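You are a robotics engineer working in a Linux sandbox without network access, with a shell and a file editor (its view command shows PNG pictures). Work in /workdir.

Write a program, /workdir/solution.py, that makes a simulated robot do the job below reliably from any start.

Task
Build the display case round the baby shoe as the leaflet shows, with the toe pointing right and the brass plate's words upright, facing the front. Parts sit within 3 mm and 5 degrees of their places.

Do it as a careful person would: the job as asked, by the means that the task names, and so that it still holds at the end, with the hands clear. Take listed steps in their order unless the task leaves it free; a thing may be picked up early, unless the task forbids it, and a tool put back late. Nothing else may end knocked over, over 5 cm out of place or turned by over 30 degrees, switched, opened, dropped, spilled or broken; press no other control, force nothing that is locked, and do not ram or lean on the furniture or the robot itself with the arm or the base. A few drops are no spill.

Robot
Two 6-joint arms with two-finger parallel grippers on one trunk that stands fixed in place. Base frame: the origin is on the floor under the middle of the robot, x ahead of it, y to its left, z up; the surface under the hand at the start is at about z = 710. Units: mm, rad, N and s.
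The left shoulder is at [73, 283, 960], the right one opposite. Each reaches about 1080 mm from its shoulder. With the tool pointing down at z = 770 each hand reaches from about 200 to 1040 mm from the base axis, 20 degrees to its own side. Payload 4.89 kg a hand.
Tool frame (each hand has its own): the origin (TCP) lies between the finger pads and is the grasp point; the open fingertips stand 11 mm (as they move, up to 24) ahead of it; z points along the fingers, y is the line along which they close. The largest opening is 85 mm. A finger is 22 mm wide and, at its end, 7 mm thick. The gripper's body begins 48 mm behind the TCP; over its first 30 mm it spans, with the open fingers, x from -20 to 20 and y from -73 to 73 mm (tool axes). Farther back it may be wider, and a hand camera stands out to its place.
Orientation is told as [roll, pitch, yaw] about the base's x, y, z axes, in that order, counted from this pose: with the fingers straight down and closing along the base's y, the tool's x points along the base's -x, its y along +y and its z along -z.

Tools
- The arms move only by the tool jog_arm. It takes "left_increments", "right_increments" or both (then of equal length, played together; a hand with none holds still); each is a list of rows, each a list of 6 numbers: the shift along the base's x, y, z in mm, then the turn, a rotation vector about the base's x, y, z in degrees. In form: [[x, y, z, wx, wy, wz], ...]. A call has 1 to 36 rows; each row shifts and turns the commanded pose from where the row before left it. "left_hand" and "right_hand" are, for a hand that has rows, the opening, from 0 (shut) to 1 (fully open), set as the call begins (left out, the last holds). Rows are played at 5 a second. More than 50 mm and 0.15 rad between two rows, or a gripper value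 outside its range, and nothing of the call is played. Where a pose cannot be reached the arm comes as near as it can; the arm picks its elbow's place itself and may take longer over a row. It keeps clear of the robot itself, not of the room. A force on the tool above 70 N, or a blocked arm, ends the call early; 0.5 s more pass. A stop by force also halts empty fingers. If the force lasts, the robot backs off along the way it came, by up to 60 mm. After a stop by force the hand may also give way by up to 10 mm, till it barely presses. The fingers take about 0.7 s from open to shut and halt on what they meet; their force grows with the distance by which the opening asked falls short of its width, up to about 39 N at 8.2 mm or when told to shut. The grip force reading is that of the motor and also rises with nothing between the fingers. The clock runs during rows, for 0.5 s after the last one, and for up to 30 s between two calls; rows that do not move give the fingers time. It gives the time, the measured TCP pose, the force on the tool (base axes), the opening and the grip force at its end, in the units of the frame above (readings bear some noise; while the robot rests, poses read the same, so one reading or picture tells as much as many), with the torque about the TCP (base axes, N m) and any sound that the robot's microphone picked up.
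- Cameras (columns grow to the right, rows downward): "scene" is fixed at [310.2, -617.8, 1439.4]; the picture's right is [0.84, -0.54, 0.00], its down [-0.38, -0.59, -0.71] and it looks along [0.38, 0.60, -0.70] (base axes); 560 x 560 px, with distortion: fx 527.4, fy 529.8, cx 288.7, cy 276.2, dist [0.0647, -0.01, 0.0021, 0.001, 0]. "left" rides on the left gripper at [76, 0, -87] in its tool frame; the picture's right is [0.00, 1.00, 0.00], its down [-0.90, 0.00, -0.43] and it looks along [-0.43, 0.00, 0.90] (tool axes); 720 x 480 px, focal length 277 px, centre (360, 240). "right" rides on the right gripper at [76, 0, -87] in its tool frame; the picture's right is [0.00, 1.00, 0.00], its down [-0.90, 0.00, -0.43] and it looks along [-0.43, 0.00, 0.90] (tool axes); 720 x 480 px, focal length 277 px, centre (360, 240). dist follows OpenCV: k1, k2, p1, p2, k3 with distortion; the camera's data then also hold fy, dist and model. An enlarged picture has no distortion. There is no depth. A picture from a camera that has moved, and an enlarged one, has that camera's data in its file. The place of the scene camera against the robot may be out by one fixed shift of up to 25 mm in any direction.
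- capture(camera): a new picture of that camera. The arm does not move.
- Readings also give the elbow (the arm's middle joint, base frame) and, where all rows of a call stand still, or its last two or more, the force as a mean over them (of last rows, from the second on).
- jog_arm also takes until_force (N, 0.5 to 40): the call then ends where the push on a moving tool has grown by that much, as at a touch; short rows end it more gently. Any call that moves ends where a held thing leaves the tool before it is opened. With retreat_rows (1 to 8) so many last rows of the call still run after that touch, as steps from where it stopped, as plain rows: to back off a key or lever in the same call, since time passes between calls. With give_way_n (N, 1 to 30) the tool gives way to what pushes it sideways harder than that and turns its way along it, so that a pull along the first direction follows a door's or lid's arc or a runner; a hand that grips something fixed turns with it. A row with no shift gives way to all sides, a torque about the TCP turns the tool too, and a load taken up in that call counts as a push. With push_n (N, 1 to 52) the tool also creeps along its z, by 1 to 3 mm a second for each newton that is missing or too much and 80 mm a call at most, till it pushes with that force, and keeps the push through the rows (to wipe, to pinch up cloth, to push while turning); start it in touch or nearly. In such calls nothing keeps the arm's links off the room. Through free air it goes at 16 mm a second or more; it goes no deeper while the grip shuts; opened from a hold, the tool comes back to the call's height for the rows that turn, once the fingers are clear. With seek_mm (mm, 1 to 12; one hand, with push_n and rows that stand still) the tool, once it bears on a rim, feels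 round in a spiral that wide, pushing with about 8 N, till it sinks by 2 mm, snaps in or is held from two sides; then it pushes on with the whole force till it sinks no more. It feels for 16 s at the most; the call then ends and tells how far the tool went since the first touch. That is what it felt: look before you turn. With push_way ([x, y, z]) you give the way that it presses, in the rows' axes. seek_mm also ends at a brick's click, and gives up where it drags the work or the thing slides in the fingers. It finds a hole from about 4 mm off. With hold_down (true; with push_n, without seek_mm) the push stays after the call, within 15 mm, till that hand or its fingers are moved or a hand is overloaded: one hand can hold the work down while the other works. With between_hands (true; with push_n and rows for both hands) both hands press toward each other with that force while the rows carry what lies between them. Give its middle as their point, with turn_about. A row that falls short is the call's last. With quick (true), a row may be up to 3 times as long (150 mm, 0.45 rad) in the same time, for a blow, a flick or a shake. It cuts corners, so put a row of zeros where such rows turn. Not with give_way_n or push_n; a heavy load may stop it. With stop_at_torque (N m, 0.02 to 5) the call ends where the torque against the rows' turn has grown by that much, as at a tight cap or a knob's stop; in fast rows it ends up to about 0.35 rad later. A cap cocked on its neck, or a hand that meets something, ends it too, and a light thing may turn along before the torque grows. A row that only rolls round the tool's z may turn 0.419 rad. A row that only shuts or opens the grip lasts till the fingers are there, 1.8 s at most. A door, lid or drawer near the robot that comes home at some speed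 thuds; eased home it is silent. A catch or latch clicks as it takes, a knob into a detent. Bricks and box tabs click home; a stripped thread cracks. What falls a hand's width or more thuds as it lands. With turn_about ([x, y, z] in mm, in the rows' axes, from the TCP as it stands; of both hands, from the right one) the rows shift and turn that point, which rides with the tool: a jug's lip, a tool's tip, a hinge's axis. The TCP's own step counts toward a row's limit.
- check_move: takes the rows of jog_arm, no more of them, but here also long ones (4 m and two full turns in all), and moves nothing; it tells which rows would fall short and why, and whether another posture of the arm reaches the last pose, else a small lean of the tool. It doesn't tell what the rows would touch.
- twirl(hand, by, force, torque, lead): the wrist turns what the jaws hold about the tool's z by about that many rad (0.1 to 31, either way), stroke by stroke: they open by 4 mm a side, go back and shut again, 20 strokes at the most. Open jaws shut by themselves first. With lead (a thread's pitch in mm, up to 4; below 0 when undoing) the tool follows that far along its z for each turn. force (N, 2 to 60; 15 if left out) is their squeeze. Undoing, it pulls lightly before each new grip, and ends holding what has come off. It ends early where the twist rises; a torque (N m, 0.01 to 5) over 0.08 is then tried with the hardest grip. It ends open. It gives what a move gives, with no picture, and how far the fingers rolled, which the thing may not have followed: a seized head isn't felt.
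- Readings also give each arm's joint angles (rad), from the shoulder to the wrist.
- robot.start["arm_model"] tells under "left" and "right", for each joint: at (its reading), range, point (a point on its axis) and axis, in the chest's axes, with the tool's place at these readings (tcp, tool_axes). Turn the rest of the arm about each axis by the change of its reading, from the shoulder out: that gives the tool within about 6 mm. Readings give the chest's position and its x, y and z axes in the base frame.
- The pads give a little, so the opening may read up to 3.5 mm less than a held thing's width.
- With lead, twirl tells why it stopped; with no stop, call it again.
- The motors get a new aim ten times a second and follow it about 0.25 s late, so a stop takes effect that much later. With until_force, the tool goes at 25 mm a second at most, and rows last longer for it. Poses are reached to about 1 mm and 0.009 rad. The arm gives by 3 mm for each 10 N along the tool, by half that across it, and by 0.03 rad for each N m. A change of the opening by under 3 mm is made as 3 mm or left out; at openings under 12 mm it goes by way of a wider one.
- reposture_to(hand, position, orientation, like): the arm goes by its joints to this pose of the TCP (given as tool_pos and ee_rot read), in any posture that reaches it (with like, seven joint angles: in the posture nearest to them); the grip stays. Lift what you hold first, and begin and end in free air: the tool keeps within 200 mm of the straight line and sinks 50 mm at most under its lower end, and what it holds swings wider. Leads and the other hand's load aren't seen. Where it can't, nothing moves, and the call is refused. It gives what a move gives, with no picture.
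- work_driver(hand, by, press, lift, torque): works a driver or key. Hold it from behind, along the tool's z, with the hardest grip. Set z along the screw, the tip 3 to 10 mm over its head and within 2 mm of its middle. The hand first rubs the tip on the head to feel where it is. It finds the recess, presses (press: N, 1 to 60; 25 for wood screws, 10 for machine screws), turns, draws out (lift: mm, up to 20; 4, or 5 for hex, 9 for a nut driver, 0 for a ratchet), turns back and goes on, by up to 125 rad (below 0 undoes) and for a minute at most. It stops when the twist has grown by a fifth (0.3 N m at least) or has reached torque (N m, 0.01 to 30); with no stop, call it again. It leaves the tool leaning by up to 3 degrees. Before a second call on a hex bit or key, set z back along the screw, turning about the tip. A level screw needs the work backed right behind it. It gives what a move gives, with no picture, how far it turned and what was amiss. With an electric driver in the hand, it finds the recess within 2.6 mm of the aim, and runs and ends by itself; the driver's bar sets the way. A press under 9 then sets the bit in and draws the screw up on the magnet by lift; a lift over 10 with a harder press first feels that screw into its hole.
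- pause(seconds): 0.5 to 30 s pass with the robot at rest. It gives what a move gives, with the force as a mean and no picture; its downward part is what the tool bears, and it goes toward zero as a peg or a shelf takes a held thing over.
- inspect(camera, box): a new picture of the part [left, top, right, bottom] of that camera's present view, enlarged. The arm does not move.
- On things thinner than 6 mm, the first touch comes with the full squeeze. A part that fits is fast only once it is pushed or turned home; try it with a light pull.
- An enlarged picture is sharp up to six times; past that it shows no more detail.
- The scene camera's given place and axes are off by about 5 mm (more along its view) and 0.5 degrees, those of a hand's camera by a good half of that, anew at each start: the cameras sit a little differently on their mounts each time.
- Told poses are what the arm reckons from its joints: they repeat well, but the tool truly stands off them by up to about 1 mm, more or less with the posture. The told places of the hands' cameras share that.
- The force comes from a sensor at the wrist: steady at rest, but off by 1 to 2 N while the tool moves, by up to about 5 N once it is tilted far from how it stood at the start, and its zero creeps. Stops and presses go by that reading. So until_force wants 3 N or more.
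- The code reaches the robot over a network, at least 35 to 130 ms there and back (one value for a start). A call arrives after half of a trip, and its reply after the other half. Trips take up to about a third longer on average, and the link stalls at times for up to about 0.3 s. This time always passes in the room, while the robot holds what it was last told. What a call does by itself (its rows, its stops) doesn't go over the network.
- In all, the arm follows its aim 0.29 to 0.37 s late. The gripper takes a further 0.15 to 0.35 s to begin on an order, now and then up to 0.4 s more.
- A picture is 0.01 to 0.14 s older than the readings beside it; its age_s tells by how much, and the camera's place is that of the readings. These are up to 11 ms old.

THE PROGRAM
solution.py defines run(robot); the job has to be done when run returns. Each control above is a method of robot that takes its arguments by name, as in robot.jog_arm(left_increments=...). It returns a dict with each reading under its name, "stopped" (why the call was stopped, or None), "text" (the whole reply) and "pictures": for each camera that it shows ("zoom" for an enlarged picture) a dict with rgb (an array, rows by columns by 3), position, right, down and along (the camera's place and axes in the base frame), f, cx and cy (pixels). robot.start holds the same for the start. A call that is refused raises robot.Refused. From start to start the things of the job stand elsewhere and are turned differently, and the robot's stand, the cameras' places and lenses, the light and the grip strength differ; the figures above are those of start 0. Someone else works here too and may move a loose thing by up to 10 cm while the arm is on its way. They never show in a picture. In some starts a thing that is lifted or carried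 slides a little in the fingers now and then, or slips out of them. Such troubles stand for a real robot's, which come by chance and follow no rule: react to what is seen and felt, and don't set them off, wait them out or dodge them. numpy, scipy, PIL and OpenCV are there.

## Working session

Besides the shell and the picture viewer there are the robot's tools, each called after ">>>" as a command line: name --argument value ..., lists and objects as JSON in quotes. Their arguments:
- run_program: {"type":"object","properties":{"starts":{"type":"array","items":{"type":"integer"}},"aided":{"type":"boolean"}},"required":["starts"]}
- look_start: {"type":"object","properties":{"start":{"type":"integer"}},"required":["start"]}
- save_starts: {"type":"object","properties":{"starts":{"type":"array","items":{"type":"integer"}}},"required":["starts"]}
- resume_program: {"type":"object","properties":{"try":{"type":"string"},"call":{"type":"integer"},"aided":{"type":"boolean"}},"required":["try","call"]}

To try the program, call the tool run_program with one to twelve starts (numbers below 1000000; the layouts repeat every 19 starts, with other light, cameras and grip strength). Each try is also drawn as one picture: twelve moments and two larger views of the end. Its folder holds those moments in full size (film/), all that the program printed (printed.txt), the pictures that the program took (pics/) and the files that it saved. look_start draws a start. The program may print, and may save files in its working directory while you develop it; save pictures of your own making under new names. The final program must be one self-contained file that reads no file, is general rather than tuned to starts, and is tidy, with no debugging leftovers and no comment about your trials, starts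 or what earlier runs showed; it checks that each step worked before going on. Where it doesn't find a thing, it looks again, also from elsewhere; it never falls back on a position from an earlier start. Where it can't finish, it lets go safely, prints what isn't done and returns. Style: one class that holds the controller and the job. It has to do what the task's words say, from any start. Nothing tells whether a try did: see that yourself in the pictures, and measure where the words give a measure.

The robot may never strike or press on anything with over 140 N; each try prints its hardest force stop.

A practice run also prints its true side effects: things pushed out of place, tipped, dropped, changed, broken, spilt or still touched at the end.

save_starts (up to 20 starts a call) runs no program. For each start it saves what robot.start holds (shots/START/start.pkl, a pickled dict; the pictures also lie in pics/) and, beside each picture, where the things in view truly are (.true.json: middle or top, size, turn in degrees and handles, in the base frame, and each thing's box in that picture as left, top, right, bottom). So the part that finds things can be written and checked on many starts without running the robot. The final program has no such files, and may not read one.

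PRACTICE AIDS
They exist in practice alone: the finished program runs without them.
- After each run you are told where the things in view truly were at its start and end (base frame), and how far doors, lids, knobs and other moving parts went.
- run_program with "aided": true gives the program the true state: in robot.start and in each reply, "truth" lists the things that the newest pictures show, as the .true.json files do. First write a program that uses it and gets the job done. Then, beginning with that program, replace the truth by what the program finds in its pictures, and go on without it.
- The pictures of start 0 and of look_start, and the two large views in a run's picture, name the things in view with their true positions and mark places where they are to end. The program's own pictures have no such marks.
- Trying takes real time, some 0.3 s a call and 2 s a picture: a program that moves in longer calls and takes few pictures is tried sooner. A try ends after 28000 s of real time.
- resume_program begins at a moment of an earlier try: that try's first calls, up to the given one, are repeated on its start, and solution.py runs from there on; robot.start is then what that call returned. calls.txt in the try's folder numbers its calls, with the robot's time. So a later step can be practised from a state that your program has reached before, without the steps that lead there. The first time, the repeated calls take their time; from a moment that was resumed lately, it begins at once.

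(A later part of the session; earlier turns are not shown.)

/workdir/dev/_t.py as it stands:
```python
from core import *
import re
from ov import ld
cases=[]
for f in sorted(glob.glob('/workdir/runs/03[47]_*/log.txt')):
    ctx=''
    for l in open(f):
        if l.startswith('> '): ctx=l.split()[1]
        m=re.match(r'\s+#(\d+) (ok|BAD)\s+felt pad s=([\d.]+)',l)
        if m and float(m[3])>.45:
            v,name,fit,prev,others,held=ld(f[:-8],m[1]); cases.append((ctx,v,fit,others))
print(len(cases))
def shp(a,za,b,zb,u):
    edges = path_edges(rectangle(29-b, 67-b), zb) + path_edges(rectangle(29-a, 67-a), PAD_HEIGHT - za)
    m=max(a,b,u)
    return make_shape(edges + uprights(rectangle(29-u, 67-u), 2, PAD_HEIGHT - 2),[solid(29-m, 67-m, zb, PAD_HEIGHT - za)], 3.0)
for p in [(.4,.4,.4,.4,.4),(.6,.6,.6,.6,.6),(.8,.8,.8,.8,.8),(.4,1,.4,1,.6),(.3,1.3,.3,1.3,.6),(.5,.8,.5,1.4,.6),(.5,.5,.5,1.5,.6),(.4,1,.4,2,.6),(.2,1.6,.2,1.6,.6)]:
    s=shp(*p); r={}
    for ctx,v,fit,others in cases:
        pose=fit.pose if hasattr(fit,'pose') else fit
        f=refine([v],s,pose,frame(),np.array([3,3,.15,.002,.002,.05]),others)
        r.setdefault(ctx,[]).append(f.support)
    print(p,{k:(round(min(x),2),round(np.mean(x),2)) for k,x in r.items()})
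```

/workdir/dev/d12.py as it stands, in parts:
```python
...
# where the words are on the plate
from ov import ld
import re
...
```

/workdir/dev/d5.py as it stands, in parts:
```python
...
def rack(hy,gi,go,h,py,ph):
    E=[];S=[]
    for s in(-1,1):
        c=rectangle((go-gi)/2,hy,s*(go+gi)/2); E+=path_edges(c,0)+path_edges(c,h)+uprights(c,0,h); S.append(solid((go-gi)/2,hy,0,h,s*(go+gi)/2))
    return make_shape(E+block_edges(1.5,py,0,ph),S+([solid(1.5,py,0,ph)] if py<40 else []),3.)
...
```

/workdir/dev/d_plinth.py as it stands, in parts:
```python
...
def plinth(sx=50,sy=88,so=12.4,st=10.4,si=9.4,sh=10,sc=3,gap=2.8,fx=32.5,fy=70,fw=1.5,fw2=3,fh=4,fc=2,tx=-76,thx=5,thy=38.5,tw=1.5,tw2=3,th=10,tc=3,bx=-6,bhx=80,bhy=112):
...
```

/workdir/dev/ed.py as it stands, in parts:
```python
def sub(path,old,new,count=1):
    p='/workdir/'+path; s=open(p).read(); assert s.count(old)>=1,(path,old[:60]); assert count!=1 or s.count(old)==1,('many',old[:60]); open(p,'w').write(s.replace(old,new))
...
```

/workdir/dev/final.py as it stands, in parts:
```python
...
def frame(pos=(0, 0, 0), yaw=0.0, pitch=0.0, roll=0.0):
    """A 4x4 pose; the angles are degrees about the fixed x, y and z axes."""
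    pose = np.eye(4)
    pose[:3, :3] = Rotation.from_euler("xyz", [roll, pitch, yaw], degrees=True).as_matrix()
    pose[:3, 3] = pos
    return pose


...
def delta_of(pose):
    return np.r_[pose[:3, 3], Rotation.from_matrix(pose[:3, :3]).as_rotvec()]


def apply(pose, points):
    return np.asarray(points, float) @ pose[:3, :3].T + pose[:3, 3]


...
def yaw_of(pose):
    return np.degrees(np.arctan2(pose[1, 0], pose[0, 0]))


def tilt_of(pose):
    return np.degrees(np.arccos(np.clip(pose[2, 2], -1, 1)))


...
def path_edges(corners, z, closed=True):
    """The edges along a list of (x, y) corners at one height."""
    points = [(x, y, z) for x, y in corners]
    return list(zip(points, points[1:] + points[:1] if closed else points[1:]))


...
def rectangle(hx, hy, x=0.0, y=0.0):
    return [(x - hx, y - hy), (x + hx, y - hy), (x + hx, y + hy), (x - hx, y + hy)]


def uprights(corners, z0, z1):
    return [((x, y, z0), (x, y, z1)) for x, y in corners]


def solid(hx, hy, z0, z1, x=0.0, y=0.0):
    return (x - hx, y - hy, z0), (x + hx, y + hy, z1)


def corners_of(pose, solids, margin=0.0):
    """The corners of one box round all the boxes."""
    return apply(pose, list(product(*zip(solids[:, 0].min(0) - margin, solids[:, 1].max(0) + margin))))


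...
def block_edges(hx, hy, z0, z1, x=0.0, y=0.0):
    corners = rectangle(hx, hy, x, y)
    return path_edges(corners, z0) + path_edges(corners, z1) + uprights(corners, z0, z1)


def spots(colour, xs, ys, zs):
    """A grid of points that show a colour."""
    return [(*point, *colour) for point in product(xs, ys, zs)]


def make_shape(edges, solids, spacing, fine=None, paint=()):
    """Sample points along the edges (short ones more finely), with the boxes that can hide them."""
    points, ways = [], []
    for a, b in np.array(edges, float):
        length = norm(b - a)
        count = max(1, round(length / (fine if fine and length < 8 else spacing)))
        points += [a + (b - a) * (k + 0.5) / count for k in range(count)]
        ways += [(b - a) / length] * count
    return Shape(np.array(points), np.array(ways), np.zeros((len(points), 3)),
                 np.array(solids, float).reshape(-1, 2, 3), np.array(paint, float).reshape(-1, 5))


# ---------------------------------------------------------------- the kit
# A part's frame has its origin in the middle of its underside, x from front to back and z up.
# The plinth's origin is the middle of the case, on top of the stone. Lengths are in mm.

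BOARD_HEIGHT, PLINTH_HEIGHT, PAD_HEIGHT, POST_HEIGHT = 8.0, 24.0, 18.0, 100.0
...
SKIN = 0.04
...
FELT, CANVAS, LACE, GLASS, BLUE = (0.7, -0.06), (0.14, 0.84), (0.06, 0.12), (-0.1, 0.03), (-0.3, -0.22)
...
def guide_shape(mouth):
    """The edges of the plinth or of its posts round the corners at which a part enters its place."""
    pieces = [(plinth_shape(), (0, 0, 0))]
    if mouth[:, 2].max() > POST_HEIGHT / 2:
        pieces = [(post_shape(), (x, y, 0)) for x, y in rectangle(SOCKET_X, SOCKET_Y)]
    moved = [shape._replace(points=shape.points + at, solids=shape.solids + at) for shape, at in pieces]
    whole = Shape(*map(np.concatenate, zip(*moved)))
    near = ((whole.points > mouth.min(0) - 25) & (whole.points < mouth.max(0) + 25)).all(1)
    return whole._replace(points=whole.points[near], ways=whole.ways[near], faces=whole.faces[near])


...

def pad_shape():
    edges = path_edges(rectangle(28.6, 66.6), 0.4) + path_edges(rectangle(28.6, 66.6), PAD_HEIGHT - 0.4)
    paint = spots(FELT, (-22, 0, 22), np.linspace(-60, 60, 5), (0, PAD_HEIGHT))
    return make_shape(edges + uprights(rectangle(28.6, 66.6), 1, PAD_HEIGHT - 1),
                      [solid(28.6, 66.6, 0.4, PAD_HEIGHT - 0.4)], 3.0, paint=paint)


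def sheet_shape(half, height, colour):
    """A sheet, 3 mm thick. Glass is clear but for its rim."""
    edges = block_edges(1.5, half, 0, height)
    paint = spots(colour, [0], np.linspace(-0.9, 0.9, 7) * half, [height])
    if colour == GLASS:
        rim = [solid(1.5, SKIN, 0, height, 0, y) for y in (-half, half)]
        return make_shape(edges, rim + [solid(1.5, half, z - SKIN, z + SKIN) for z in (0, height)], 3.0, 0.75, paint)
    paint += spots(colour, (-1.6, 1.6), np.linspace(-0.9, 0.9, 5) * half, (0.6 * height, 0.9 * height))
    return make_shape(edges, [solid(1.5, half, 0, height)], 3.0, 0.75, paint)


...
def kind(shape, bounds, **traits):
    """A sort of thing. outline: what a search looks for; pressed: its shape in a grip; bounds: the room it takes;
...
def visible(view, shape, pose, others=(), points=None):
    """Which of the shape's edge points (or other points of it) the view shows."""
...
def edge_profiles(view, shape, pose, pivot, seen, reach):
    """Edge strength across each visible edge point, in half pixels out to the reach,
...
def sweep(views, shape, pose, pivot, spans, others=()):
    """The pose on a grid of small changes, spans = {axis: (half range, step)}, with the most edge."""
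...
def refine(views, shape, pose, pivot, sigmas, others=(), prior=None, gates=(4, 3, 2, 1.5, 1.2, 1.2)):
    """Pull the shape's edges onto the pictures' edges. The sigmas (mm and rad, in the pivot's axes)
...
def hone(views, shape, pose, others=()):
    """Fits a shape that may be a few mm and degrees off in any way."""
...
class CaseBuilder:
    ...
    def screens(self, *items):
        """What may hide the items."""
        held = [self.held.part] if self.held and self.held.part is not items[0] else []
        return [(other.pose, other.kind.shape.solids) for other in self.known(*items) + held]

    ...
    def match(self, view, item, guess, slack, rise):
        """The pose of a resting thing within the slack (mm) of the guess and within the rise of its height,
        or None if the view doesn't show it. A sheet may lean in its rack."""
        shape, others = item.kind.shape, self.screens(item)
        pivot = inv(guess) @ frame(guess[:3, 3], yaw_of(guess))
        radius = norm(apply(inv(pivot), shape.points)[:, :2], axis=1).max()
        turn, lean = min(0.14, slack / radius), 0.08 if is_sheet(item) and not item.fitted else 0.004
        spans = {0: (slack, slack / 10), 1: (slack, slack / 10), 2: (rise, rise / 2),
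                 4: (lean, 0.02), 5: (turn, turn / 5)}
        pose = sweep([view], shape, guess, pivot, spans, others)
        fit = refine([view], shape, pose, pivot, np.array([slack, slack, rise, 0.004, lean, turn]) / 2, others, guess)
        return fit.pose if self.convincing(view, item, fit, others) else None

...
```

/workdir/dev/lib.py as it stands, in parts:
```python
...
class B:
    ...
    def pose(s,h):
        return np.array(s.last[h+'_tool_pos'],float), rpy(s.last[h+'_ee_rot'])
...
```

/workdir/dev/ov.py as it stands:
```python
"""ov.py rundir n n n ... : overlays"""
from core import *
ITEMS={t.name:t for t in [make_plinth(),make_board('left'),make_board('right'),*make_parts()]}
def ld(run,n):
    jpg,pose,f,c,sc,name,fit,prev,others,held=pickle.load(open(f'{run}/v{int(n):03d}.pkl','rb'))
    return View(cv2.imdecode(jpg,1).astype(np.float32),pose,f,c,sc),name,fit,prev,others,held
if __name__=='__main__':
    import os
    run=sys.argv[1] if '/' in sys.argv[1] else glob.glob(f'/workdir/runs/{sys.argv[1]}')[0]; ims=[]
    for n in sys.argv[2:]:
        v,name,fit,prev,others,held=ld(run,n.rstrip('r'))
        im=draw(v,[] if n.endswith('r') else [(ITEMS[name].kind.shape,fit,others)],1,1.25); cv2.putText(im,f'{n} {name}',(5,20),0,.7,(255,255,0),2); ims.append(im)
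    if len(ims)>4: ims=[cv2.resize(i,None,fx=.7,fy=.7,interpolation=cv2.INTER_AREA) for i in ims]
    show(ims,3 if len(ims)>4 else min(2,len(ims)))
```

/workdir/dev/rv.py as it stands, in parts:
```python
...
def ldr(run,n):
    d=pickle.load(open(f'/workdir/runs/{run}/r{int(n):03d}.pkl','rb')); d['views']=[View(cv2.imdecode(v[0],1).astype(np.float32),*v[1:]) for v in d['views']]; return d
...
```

```bash
cd /workdir/dev; python - <<'E'
s=open('_t.py').read()
i=s.index('for p in [')
j=s.index('\n',i)
s=s[:i]+'for p in [(.8,.8,.8,1.4,.8),(.8,.6,.8,1.2,.8),(.7,.8,.7,1.3,.7),(.8,1,.8,1.6,.8),(.9,.9,.9,1.3,.9),(.8,.8,.5,1.4,.8),(.8,.8,.4,1.8,.8),(1,.6,.6,1.4,.8),(.7,1.1,.7,1.6,.7)]:'+s[j:]
open('_t.py','w').write(s)
E
python _t.py 2>&1 | sed 's/np.float64//g'; cat rv.py
```

```text
134
(0.8, 0.8, 0.8, 1.4, 0.8) {'calibrate': ((0.83), (0.92)), 'install': ((0.83), (0.98)), 'line_up': ((0.95), (0.99)), 'check': ((0.89), (0.96)), 'review': ((0.68), (0.88))}
(0.8, 0.6, 0.8, 1.2, 0.8) {'calibrate': ((0.76), (0.89)), 'install': ((0.81), (0.97)), 'line_up': ((0.92), (0.99)), 'check': ((0.67), (0.93)), 'review': ((0.8), (0.89))}
(0.7, 0.8, 0.7, 1.3, 0.7) {'calibrate': ((0.91), (0.95)), 'install': ((0.75), (0.97)), 'line_up': ((0.98), (0.99)), 'check': ((0.7), (0.94)), 'review': ((0.68), (0.87))}
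(0.8, 1, 0.8, 1.6, 0.8) {'calibrate': ((0.82), (0.93)), 'install': ((0.82), (0.98)), 'line_up': ((0.95), (0.98)), 'check': ((0.88), (0.96)), 'review': ((0.7), (0.88))}
(0.9, 0.9, 0.9, 1.3, 0.9) {'calibrate': ((0.73), (0.86)), 'install': ((0.83), (0.97)), 'line_up': ((0.92), (0.97)), 'check': ((0.84), (0.93)), 'review': ((0.73), (0.87))}
(0.8, 0.8, 0.5, 1.4, 0.8) {'calibrate': ((0.74), (0.85)), 'install': ((0.83), (0.98)), 'line_up': ((0.95), (0.99)), 'check': ((0.92), (0.97)), 'review': ((0.68), (0.87))}
(0.8, 0.8, 0.4, 1.8, 0.8) {'calibrate': ((0.73), (0.85)), 'install': ((0.83), (0.98)), 'line_up': ((0.95), (0.99)), 'check': ((0.92), (0.96)), 'review': ((0.74), (0.89))}
(1, 0.6, 0.6, 1.4, 0.8) {'calibrate': ((0.68), (0.76)), 'install': ((0.82), (0.96)), 'line_up': ((0.92), (0.97)), 'check': ((0.89), (0.93)), 'review': ((0.55), (0.82))}
(0.7, 1.1, 0.7, 1.6, 0.7) {'calibrate': ((0.84), (0.95)), 'install': ((0.81), (0.98)), 'line_up': ((0.92), (0.99)), 'check': ((0.9), (0.96)), 'review': ((0.68), (0.87))}
"""rv.py rundir n:k ... : views of a round"""
from core import *
def ldr(run,n):
    d=pickle.load(open(f'/workdir/runs/{run}/r{int(n):03d}.pkl','rb')); d['views']=[View(cv2.imdecode(v[0],1).astype(np.float32),*v[1:]) for v in d['views']]; return d
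if __name__=='__main__':
    ims=[]
    for a in sys.argv[2:]:
        n,k=a.split(':'); v=ldr(sys.argv[1],n)['views'][int(k)]; im=draw(v,[],1,1.25); cv2.putText(im,a,(5,20),0,.7,(255,255,0),2); ims.append(im)
    if len(ims)>4: ims=[cv2.resize(i,None,fx=.7,fy=.7,interpolation=cv2.INTER_AREA) for i in ims]
    show(ims,3 if len(ims)>4 else min(2,len(ims)))
```

```bash
cd /workdir/dev; python - <<'E'
s=open('_t.py').read()
i=s.index('for p in [')
j=s.index('\n',i)
s=s[:i]+'P=[(.4,.4,.4,.4,.4),(.75,1.1,.75,1.6,.75),(.75,1.3,.75,1.3,.75),(.7,1.4,.7,1.4,.7)]\nfor p in P:'+s[j:]
s+='''
from rv import ldr
for f in sorted(glob.glob('/workdir/runs/03[3457]_*/log.txt')):
    L=open(f).read().split('\\n'); cur=None
    for i,l in enumerate(L):
        if l.startswith('> locate'): cur=l
        m=re.match(r'\\s+round #(\\d+)',l)
        if m: rn=m[1]
        m=re.match(r'< locate True \\[(\\S+) (\\S+) (\\S+) \\| y(\\S+) t(\\S+)\\]',l)
        if m and 'felt pad' in cur and float(m[5])<3:
            d=ldr(f.split('/')[3],rn); pose=frame([float(x) for x in m.groups()[:3]],float(m[4]))
            out=[]
            for p in P:
                ft=hone(d['views'],shp(*p),pose,d.get('others',()))
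                out.append(f'{ft.support:.2f} z{ft.pose[2,3]:.1f} t{tilt_of(ft.pose):.1f}')
            print(f.split('/')[3],rn,out)
print(d.keys())
'''
open('_t.py','w').write(s)
E
python _t.py 2>&1 | sed 's/np.float64//g'
```

```text
134
(0.4, 0.4, 0.4, 0.4, 0.4) {'calibrate': ((0.62), (0.79)), 'install': ((0.78), (0.93)), 'line_up': ((0.97), (0.99)), 'check': ((0.92), (0.95)), 'review': ((0.7), (0.89))}
(0.75, 1.1, 0.75, 1.6, 0.75) {'calibrate': ((0.85), (0.94)), 'install': ((0.83), (0.98)), 'line_up': ((0.94), (0.98)), 'check': ((0.89), (0.96)), 'review': ((0.7), (0.87))}
(0.75, 1.3, 0.75, 1.3, 0.75) {'calibrate': ((0.82), (0.93)), 'install': ((0.82), (0.99)), 'line_up': ((0.93), (0.98)), 'check': ((0.88), (0.96)), 'review': ((0.68), (0.86))}
(0.7, 1.4, 0.7, 1.4, 0.7) {'calibrate': ((0.82), (0.94)), 'install': ((0.82), (0.99)), 'line_up': ((0.94), (0.98)), 'check': ((0.89), (0.96)), 'review': ((0.68), (0.86))}
033_start258 31 ['0.80 z717.1 t1.1', '0.92 z717.0 t1.4', '0.92 z717.3 t1.4', '0.93 z717.3 t1.3']
033_start259 34 ['0.79 z740.3 t2.9', '0.84 z739.9 t2.2', '0.84 z740.1 t2.1', '0.86 z740.1 t2.1']
033_start260 29 ['0.77 z716.9 t0.9', '0.91 z717.1 t1.6', '0.92 z717.3 t1.6', '0.92 z717.4 t1.5']
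033_start260 36 ['0.81 z742.4 t2.9', '0.86 z742.4 t2.3', '0.84 z742.8 t3.3', '0.88 z742.7 t2.5']
034_start308 29 ['0.78 z716.0 t0.7', '0.93 z716.5 t1.1', '0.92 z716.8 t1.1', '0.93 z716.8 t1.0']
034_start311 64 ['0.76 z732.9 t1.8', '0.77 z734.2 t2.5', '0.77 z734.4 t2.5', '0.77 z734.4 t2.5']
035_start312 117 ['0.77 z733.4 t4.0', '0.71 z732.5 t0.5', '0.72 z732.7 t0.5', '0.71 z732.6 t0.4']
035_start315 34 ['0.79 z718.0 t1.3', '0.89 z719.0 t0.4', '0.89 z719.2 t0.4', '0.90 z719.2 t0.3']
035_start320 29 ['0.83 z715.9 t0.7', '0.94 z716.7 t1.5', '0.95 z716.9 t1.5', '0.95 z717.0 t1.4']
035_start322 117 ['0.78 z732.9 t1.4', '0.78 z734.2 t4.0', '0.80 z734.6 t4.2', '0.80 z734.6 t4.1']
037_start332 29 ['0.80 z716.7 t0.9', '0.90 z717.0 t1.5', '0.90 z717.2 t1.4', '0.90 z717.3 t1.3']
dict_keys(['views', 'things', 'points', 'truth'])
```

```bash
cd /workdir/dev; cat > _e.py <<'E'
from ed import *
sub('src/20_shapes.py','''def pad_shape():
    edges = path_edges(rectangle(28.6, 66.6), 0.4) + path_edges(rectangle(28.6, 66.6), PAD_HEIGHT - 0.4)
    paint = spots(FELT, (-22, 0, 22), np.linspace(-60, 60, 5), (0, PAD_HEIGHT))
    return make_shape(edges + uprights(rectangle(28.6, 66.6), 1, PAD_HEIGHT - 1),
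                      [solid(28.6, 66.6, 0.4, PAD_HEIGHT - 0.4)], 3.0, paint=paint)
''','''def pad_shape():
    """The pad's edges are rounded, so it looks a little smaller than it is."""
    size = 28.3, 66.3, 1.4, PAD_HEIGHT - 1.4
    paint = spots(FELT, (-22, 0, 22), np.linspace(-60, 60, 5), (0, PAD_HEIGHT))
    return make_shape(block_edges(*size), [solid(*size)], 3.0, paint=paint)
''')
sub('src/20_shapes.py','''    near = ((whole.points > mouth.min(0) - 25) & (whole.points < mouth.max(0) + 25)).all(1)
    return whole._replace(points=whole.points[near], ways=whole.ways[near], faces=whole.faces[near])
''','''    return trimmed(whole, ((whole.points > mouth.min(0) - 25) & (whole.points < mouth.max(0) + 25)).all(1))
''')
sub('src/10_geometry.py','''                 np.array(solids, float).reshape(-1, 2, 3), np.array(paint, float).reshape(-1, 5))
''','''                 np.array(solids, float).reshape(-1, 2, 3), np.array(paint, float).reshape(-1, 5))


def trimmed(shape, kept):
    """The shape with only some of its edge points."""
    return shape._replace(points=shape.points[kept], ways=shape.ways[kept], faces=shape.faces[kept])
''')
sub('src/50_find.py','''        or None if the view doesn't show it. A sheet may lean in its rack."""
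        shape, others = item.kind.shape, self.screens(item)
''','''        or None if the view doesn't show it. A sheet may lean in its rack; glass hardly shows against the stone."""
        shape, others = item.kind.shape, self.screens(item)
        if item.fitted and item.kind.glazed:
            shape = trimmed(shape, apply(guess, shape.points)[:, 2] > self.plinth.pose[2, 3] + 10)
''')
E
python _e.py; cd ..; dev/mk.sh; awk 'length>120{print FILENAME": "FNR}' dev/final.py; cd dev; cat > _t.py <<'E'
from core import *
import re
from ov import ld
r={}
for f in sorted(glob.glob('/workdir/runs/03[3457]_*/log.txt')):
    ctx=''
    for l in open(f):
        if l.startswith('> '): ctx=' '.join(l.split()[1:3])
        m=re.match(r'\s+#(\d+) (ok|BAD)\s+(\w+ pane) s=([\d.]+)',l)
        if m and (ctx.startswith('check') or ctx=='review plinth'):
            v,name,fit,prev,others,held=ld(f[:-8],m[1])
            guess=prev; slack=3; rise=1.5
            if abs(corners_of(guess,ITEMS[name].kind.bounds)[:,2].min()-734)>4: continue
            shape=ITEMS[name].kind.shape
            shape=trimmed(shape,apply(guess,shape.points)[:,2]>744)
            pivot = inv(guess) @ frame(guess[:3, 3], yaw_of(guess))
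            radius = norm(apply(inv(pivot), shape.points)[:, :2], axis=1).max()
            turn, lean = min(0.14, slack / radius), 0.004
            spans = {0: (slack, slack / 10), 1: (slack, slack / 10), 2: (rise, rise / 2), 4: (lean, 0.02), 5: (turn, turn / 5)}
            pose = sweep([v], shape, guess, pivot, spans, others)
            ft = refine([v], shape, pose, pivot, np.array([slack, slack, rise, 0.004, lean, turn]) / 2, others, guess)
            dl=delta_of(inv(guess)@ft.pose)
            r.setdefault((ctx.split()[0],name),[]).append((ft.support,ft.count,*abs(dl[:3]),np.degrees(norm(dl[3:])),float(m[4])))
for k,x in r.items():
    x=np.array(x); print(k,len(x),'min',x.min(0).round(2),'max',x.max(0).round(2))
E
sed -i 's/from ov import ld/from ov import ld, ITEMS/' _t.py; python _t.py
```

```text
1760 dev/final.py
('check', 'long pane') 43 min [  0.84 108.     0.     0.     0.29   0.02   0.93] max [  1.   146.     1.34   1.05   2.27   0.51   1.  ]
('check', 'right pane') 43 min [ 0.64 57.    0.02  0.    0.14  0.03  0.78] max [ 1.   96.    0.84  1.23  2.09  0.72  1.  ]
('check', 'left pane') 39 min [ 0.57 58.    0.01  0.    0.02  0.01  0.62] max [ 0.85 95.    0.89  1.    1.95  1.54  0.86]
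('review', 'long pane') 77 min [  0.84 110.     0.     0.     0.02   0.02   0.89] max [  1.   147.     1.04   3.16   2.1    0.39   1.  ]
```

```bash
cd /workdir/dev; cat > _t2.py <<'E'
from core import *
from ov import ld, ITEMS
np.set_printoptions(linewidth=200,suppress=True)
for run,n in (('037_start333',105),('037_start333',122)):
    v,name,fit,prev,others,held=ld('/workdir/runs/'+run,n)
    sh=ITEMS[name].kind.shape; pose=fit
    seen=visible(v,sh,pose,others)
    st,sl=edge_profiles(v,sh,pose,frame(),seen,5)
    P=sh.points[seen]
    print(name,'eye',apply(inv(pose),v.pose[:3,3]).round(),'f',v.f)
    for x in (-1.5,1.5):
        for z in (0,99):
            k=(abs(P[:,0]-x)<.01)&(abs(P[:,2]-z)<.01)
            print(x,z,k.sum(),'px/mm',sl[k,0].mean().round(2),(st[k].mean(0)*100).round().astype(int))
E
python _t2.py
```

```text
left pane eye [ 73. 105. 321.] f 977.9
-1.5 0 25 px/mm -2.92 [ 3  3  2  2  1  1  2  4  9 16 24 33 39 40 36 28 18 10  4  3  3]
-1.5 99 30 px/mm -3.7 [ 1  1  1  2  5 12 24 41 59 75 83 81 69 50 31 17 13 13 13 12 10]
1.5 0 24 px/mm 2.96 [ 1  1  2  2  3  3  4  9 20 35 51 63 67 63 51 35 20  9  4  5  5]
1.5 99 30 px/mm 3.74 [ 1  1  1  1  1  1  1  1  2  3  7 12 20 32 45 58 67 69 64 53 39]
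long pane eye [-65. -67. 384.] f 1090.2
-1.5 0 52 px/mm -3.17 [ 1  1  1  2  2  3  4  9 18 31 43 50 48 39 27 14  6  3  4  4  4]
-1.5 99 55 px/mm -3.96 [ 1  1  1  1  1  1  3 10 23 41 62 81 92 89 74 50 27 17 19 19 16]
1.5 0 54 px/mm 3.14 [ 2  2  2  1  2  2  4  8 15 23 32 37 36 31 22 14  7  3  2  2  2]
1.5 99 55 px/mm 3.92 [ 1  1  1  1  1  1  2  6 16 34 56 79 95 97 85 64 40 21 11  9 10]
```

```bash
cd /workdir/dev; cat > _t.py <<'E'
from core import *
import re
from ov import ld, ITEMS
r={}
W=(1.5,1.65,1.75,1.85)
for f in sorted(glob.glob('/workdir/runs/03[47]_*/log.txt')):
    ctx=''
    for l in open(f):
        if l.startswith('> '): ctx=l.split()[1]+(' plinth' if l.startswith('> review plinth') else '')
        m=re.match(r'\s+#(\d+) (ok|BAD)\s+(\w+ pane) s=([\d.]+)',l)
        if m and float(m[4])>.55:
            v,name,fit,prev,others,held=ld(f[:-8],m[1])
            guess=fit; slack=3; rise=1.5; row=[]
            for w in W:
                shape=ITEMS[name].kind.shape
                shape=shape._replace(points=shape.points*[w/1.5,1,1],solids=shape.solids*[w/1.5,1,1])
                pivot = inv(guess) @ frame(guess[:3, 3], yaw_of(guess))
                radius = norm(apply(inv(pivot), shape.points)[:, :2], axis=1).max()
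                turn, lean = min(0.14, slack / radius), 0.004 if ctx in('check','review plinth') else .08
                spans = {0: (.9, .3)}
                pose = sweep([v], shape, guess, pivot, spans, others)
                ft = refine([v], shape, pose, pivot, np.array([slack, slack, rise, 0.004, lean, turn]) / 2, others, guess)
                row.append(ft.support)
            r.setdefault((ctx,name),[]).append(row)
for k,x in sorted(r.items()):
    x=np.array(x); print(k,len(x),'min',x.min(0).round(2),'mean',x.mean(0).round(2))
E
python _t.py
```

```text
('calibrate', 'left pane') 24 min [0.8  0.79 0.83 0.86] mean [0.88 0.89 0.91 0.94]
('calibrate', 'long pane') 24 min [0.86 0.89 0.94 0.95] mean [0.95 0.98 0.99 0.99]
('calibrate', 'right pane') 24 min [0.88 0.86 0.86 0.85] mean [0.94 0.94 0.94 0.94]
('check', 'left pane') 24 min [0.6  0.78 0.86 0.85] mean [0.76 0.96 0.98 0.98]
('check', 'long pane') 24 min [0.92 0.96 0.93 0.95] mean [0.97 0.99 0.99 0.99]
('check', 'right pane') 24 min [0.84 0.92 0.97 0.97] mean [0.96 0.99 0.99 1.  ]
('install', 'left pane') 48 min [0.71 0.71 0.69 0.68] mean [0.98 0.99 0.99 0.97]
('install', 'long pane') 48 min [0.87 0.84 0.83 0.9 ] mean [0.98 0.99 0.99 0.99]
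('install', 'right pane') 48 min [0.86 0.93 0.95 0.94] mean [0.96 0.98 0.97 0.97]
('line_up', 'left pane') 26 min [0.81 0.84 0.87 0.85] mean [0.89 0.92 0.95 0.95]
('line_up', 'long pane') 29 min [0.92 0.94 0.94 0.95] mean [0.96 0.97 0.97 0.98]
('line_up', 'right pane') 26 min [0.83 0.88 0.89 0.88] mean [0.92 0.95 0.96 0.97]
('review', 'left pane') 12 min [0.86 0.87 0.86 0.86] mean [0.91 0.91 0.9  0.9 ]
('review', 'long pane') 10 min [0.77 0.77 0.75 0.75] mean [0.93 0.92 0.93 0.93]
('review', 'right pane') 12 min [0.85 0.8  0.82 0.83] mean [0.91 0.95 0.96 0.96]
('review plinth', 'long pane') 26 min [0.9  0.89 0.9  0.93] mean [0.97 0.97 0.98 0.99]
```

```bash
cd /workdir; cp dev/src_037/10_geometry.py dev/src_037/50_find.py src/; cd dev; cat > _e.py <<'E'
from ed import *
sub('src/20_shapes.py','''    return trimmed(whole, ((whole.points > mouth.min(0) - 25) & (whole.points < mouth.max(0) + 25)).all(1))
''','''    near = ((whole.points > mouth.min(0) - 25) & (whole.points < mouth.max(0) + 25)).all(1)
    return whole._replace(points=whole.points[near], ways=whole.ways[near], faces=whole.faces[near])
''')
sub('src/20_shapes.py','''    """A sheet, 3 mm thick. Glass is clear but for its rim."""
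    edges = block_edges(1.5, half, 0, height)
''','''    """A sheet, 3 mm thick. Glass is clear but for its rim, which is so bright that it looks thicker."""
    face = 1.75 if colour == GLASS else 1.5
    edges = block_edges(face, half, 0, height)
''')
sub('src/20_shapes.py','''        rim = [solid(1.5, SKIN, 0, height, 0, y) for y in (-half, half)]
        return make_shape(edges, rim + [solid(1.5, half, z''','''        rim = [solid(face, SKIN, 0, height, 0, y) for y in (-half, half)]
        return make_shape(edges, rim + [solid(face, half, z''')
sub('src/20_shapes.py','''make_shape(edges, [solid(1.5, half, 0, height)]''','''make_shape(edges, [solid(face, half, 0, height)]''')
E
python _e.py; cd ..; dev/mk.sh; awk 'length>120{print FILENAME": "FNR}' dev/final.py; diff -r dev/src_037 src; cd dev; cat > _t.py <<'E'
from core import *
import re
from ov import ITEMS
from rv import ldr
for f in sorted(glob.glob('/workdir/runs/03[34567]_*/log.txt')):
    L=open(f).read().split('\n'); cur=''
    for i,l in enumerate(L):
        if l.startswith('> locate'): cur=' '.join(l.split()[2:4])
        m=re.match(r'\s+round #(\d+)',l)
        if m: rn=m[1]
        m=re.match(r'loc\s+hone s=(\S+) .*\[(\S+) (\S+) (\S+) \| y(\S+) t(\S+)\]',l)
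        if m and cur.endswith(' pane') and float(m[6])<1:
            d=ldr(f.split('/')[3],rn); pose=frame([float(x) for x in m.groups()[1:4]],float(m[5]))
            th=d['things']
            others=[(t[1],ITEMS[t[0]].kind.shape.solids) for t in th if t[0]!=cur and t[1] is not None and not t[2]]
            out=[]
            for w in (1.5,1.75):
                sh=ITEMS[cur].kind.shape; sh=sh._replace(points=sh.points*[w/1.75,1,1],solids=sh.solids*[w/1.75,1,1])
                ft=hone(d['views'],sh,pose,others)
                out.append(f'{ft.support:.2f} n{ft.count} {ft.pose[:3,3].round(1)} t{tilt_of(ft.pose):.1f}')
            print(f.split('/')[3],rn,cur,m[1],out)
E
python _t.py
```

```text
1755 dev/final.py
diff -r dev/src_037/20_shapes.py src/20_shapes.py
130c130,131
<     edges = path_edges(rectangle(28.6, 66.6), 0.4) + path_edges(rectangle(28.6, 66.6), PAD_HEIGHT - 0.4)
---
>     """The pad's edges are rounded, so it looks a little smaller than it is."""
>     size = 28.3, 66.3, 1.4, PAD_HEIGHT - 1.4
132,133c133
<     return make_shape(edges + uprights(rectangle(28.6, 66.6), 1, PAD_HEIGHT - 1),
<                       [solid(28.6, 66.6, 0.4, PAD_HEIGHT - 0.4)], 3.0, paint=paint)
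---
>     return make_shape(block_edges(*size), [solid(*size)], 3.0, paint=paint)
137,138c137,139
<     """A sheet, 3 mm thick. Glass is clear but for its rim."""
<     edges = block_edges(1.5, half, 0, height)
---
>     """A sheet, 3 mm thick. Glass is clear but for its rim, which is so bright that it looks thicker."""
>     face = 1.75 if colour == GLASS else 1.5
>     edges = block_edges(face, half, 0, height)
141,142c142,143
<         rim = [solid(1.5, SKIN, 0, height, 0, y) for y in (-half, half)]
<         return make_shape(edges, rim + [solid(1.5, half, z - SKIN, z + SKIN) for z in (0, height)], 3.0, 0.75, paint)
---
>         rim = [solid(face, SKIN, 0, height, 0, y) for y in (-half, half)]
>         return make_shape(edges, rim + [solid(face, half, z - SKIN, z + SKIN) for z in (0, height)], 3.0, 0.75, paint)
144c145
<     return make_shape(edges, [solid(1.5, half, 0, height)], 3.0, 0.75, paint)
---
>     return make_shape(edges, [solid(face, half, 0, height)], 3.0, 0.75, paint)
033_start255 126 left pane 0.885 ['0.70 n1282 [855.9  79.7 717.9] t0.2', '0.76 n1280 [856.4  80.  718. ] t0.1']
033_start255 132 long pane 0.935 ['0.85 n2190 [905.1  75.1 718.4] t0.3', '0.86 n2181 [905.3  75.8 718.2] t0.2']
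035_start312 244 long pane 0.918 ['0.77 n2202 [ 650.4 -170.7  734.7] t0.3', '0.78 n2196 [ 650.3 -170.6  734.4] t0.1']
035_start312 291 long pane 0.988 ['0.81 n2202 [ 650.4 -170.9  734.6] t0.3', '0.80 n2196 [ 650.5 -170.7  734.4] t0.3']
035_start313 199 long pane 0.985 ['0.84 n2201 [781.6  15.4 734.5] t0.3', '0.82 n2198 [781.6  15.5 734.3] t0.1']
035_start317 221 long pane 0.992 ['0.84 n2118 [ 670.4 -144.7  734.2] t0.2', '0.82 n2115 [ 670.3 -144.8  734. ] t0.1']
035_start318 152 left pane 0.864 ['0.80 n1562 [741.5 402.2 718.3] t0.4', '0.84 n1539 [741.4 402.1 718.3] t0.3']
035_start321 97 long pane 0.883 ['0.84 n2186 [743.6  85.6 733.7] t0.2', '0.89 n2181 [743.6  85.5 733.5] t0.2']
036_start315 2 long pane 0.872 ['0.86 n2186 [849.3 303.9 720.2] t0.2', '0.88 n2179 [849.4 303.7 720. ] t0.3']
037_start333 107 left pane 0.742 ['0.57 n1275 [769.6 -16.9 734.6] t0.2', '0.58 n1267 [769.6 -17.1 734.4] t0.1']
037_start333 108 left pane 0.693 ['0.57 n1274 [769.7 -16.9 734.4] t0.3', '0.60 n1268 [769.6 -17.2 734.3] t0.1']
037_start333 110 left pane 0.787 ['0.58 n1272 [769.7 -16.7 734.3] t0.5', '0.60 n1265 [769.7 -17.1 734.1] t0.2']
```

```bash
cd /workdir/dev; grep -n "things" log.py | cut -c1-260
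```

```text
79:    pickle.dump(dict(st=st,lens={h:{k:self.lens[h][k] for k in('f','cx','cy')} for h in SIDE},things={t.name:{k:v for k,v in vars(t).items() if k in('pose','lost','fitted')} for t in self.things},
89:    pickle.dump(dict(views=[(cv2.imencode('.jpg',np.clip(v.image+.5,0,255).astype(np.uint8),[1,97])[1],*v[1:]) for v in V],things={t.name:t.pose for t in self.known()},points=a[0],truth=list(_T)),open(f'r{_n[0]:03d}.pkl','wb')); return V
101:    b=CaseBuilder(robot); vars(b).update(S['st']); _c[0]=S['call']; N={t.name:t for t in b.things}
102:    for n,d in S['things'].items(): vars(N[n]).update(d)
115:            if 'truth' in r and r['truth']: _T[:]=r['truth']['things'] if isinstance(r['truth'],dict) else r['truth']
```

```bash
cd /workdir/dev; sed -i 's/others=\[(t\[1\].*/others=[(p,ITEMS[n].kind.shape.solids) for n,p in th.items() if n!=cur]/' _t.py; python _t.py
```

```text
033_start255 126 left pane 0.885 ['0.87 n895 [856.1  79.7 717.9] t0.1', '0.91 n872 [856.1  80.1 717.9] t0.2']
033_start255 132 long pane 0.935 ['0.93 n1773 [905.1  75.1 718.3] t0.2', '0.95 n1765 [905.   75.2 718.2] t0.2']
035_start312 244 long pane 0.918 ['0.92 n1275 [ 649.4 -173.6  734.7] t0.3', '0.96 n1261 [ 649.2 -173.8  734.4] t0.1']
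035_start312 291 long pane 0.988 ['0.99 n1273 [ 649.5 -173.8  734.6] t0.3', '1.00 n1264 [ 649.5 -173.9  734.4] t0.3']
035_start313 199 long pane 0.985 ['1.00 n1243 [781.6  15.3 734.6] t0.3', '1.00 n1214 [781.6  15.5 734.3] t0.1']
035_start317 221 long pane 0.992 ['1.00 n1238 [ 670.4 -144.9  734.2] t0.2', '0.99 n1188 [ 670.4 -144.8  734. ] t0.1']
035_start318 152 left pane 0.864 ['0.88 n1330 [741.4 402.2 718.3] t0.3', '0.92 n1308 [741.4 402.1 718.2] t0.3']
035_start321 97 long pane 0.883 ['0.88 n1842 [743.5  85.6 733.6] t0.2', '0.92 n1849 [743.5  85.5 733.5] t0.2']
036_start315 2 long pane 0.872 ['0.86 n1813 [849.3 303.9 720.1] t0.2', '0.90 n1781 [849.3 303.8 719.9] t0.3']
037_start333 107 left pane 0.742 ['0.75 n481 [773.1 -17.6 734.4] t0.1', '0.84 n477 [773.2 -17.7 734.2] t0.1']
037_start333 108 left pane 0.693 ['0.69 n484 [773.1 -17.6 734.1] t0.2', '0.83 n481 [773.2 -18.  733.9] t0.2']
037_start333 110 left pane 0.787 ['0.78 n483 [773.2 -17.9 734.2] t0.1', '0.82 n480 [773. -18. 734.] t0.1']
```

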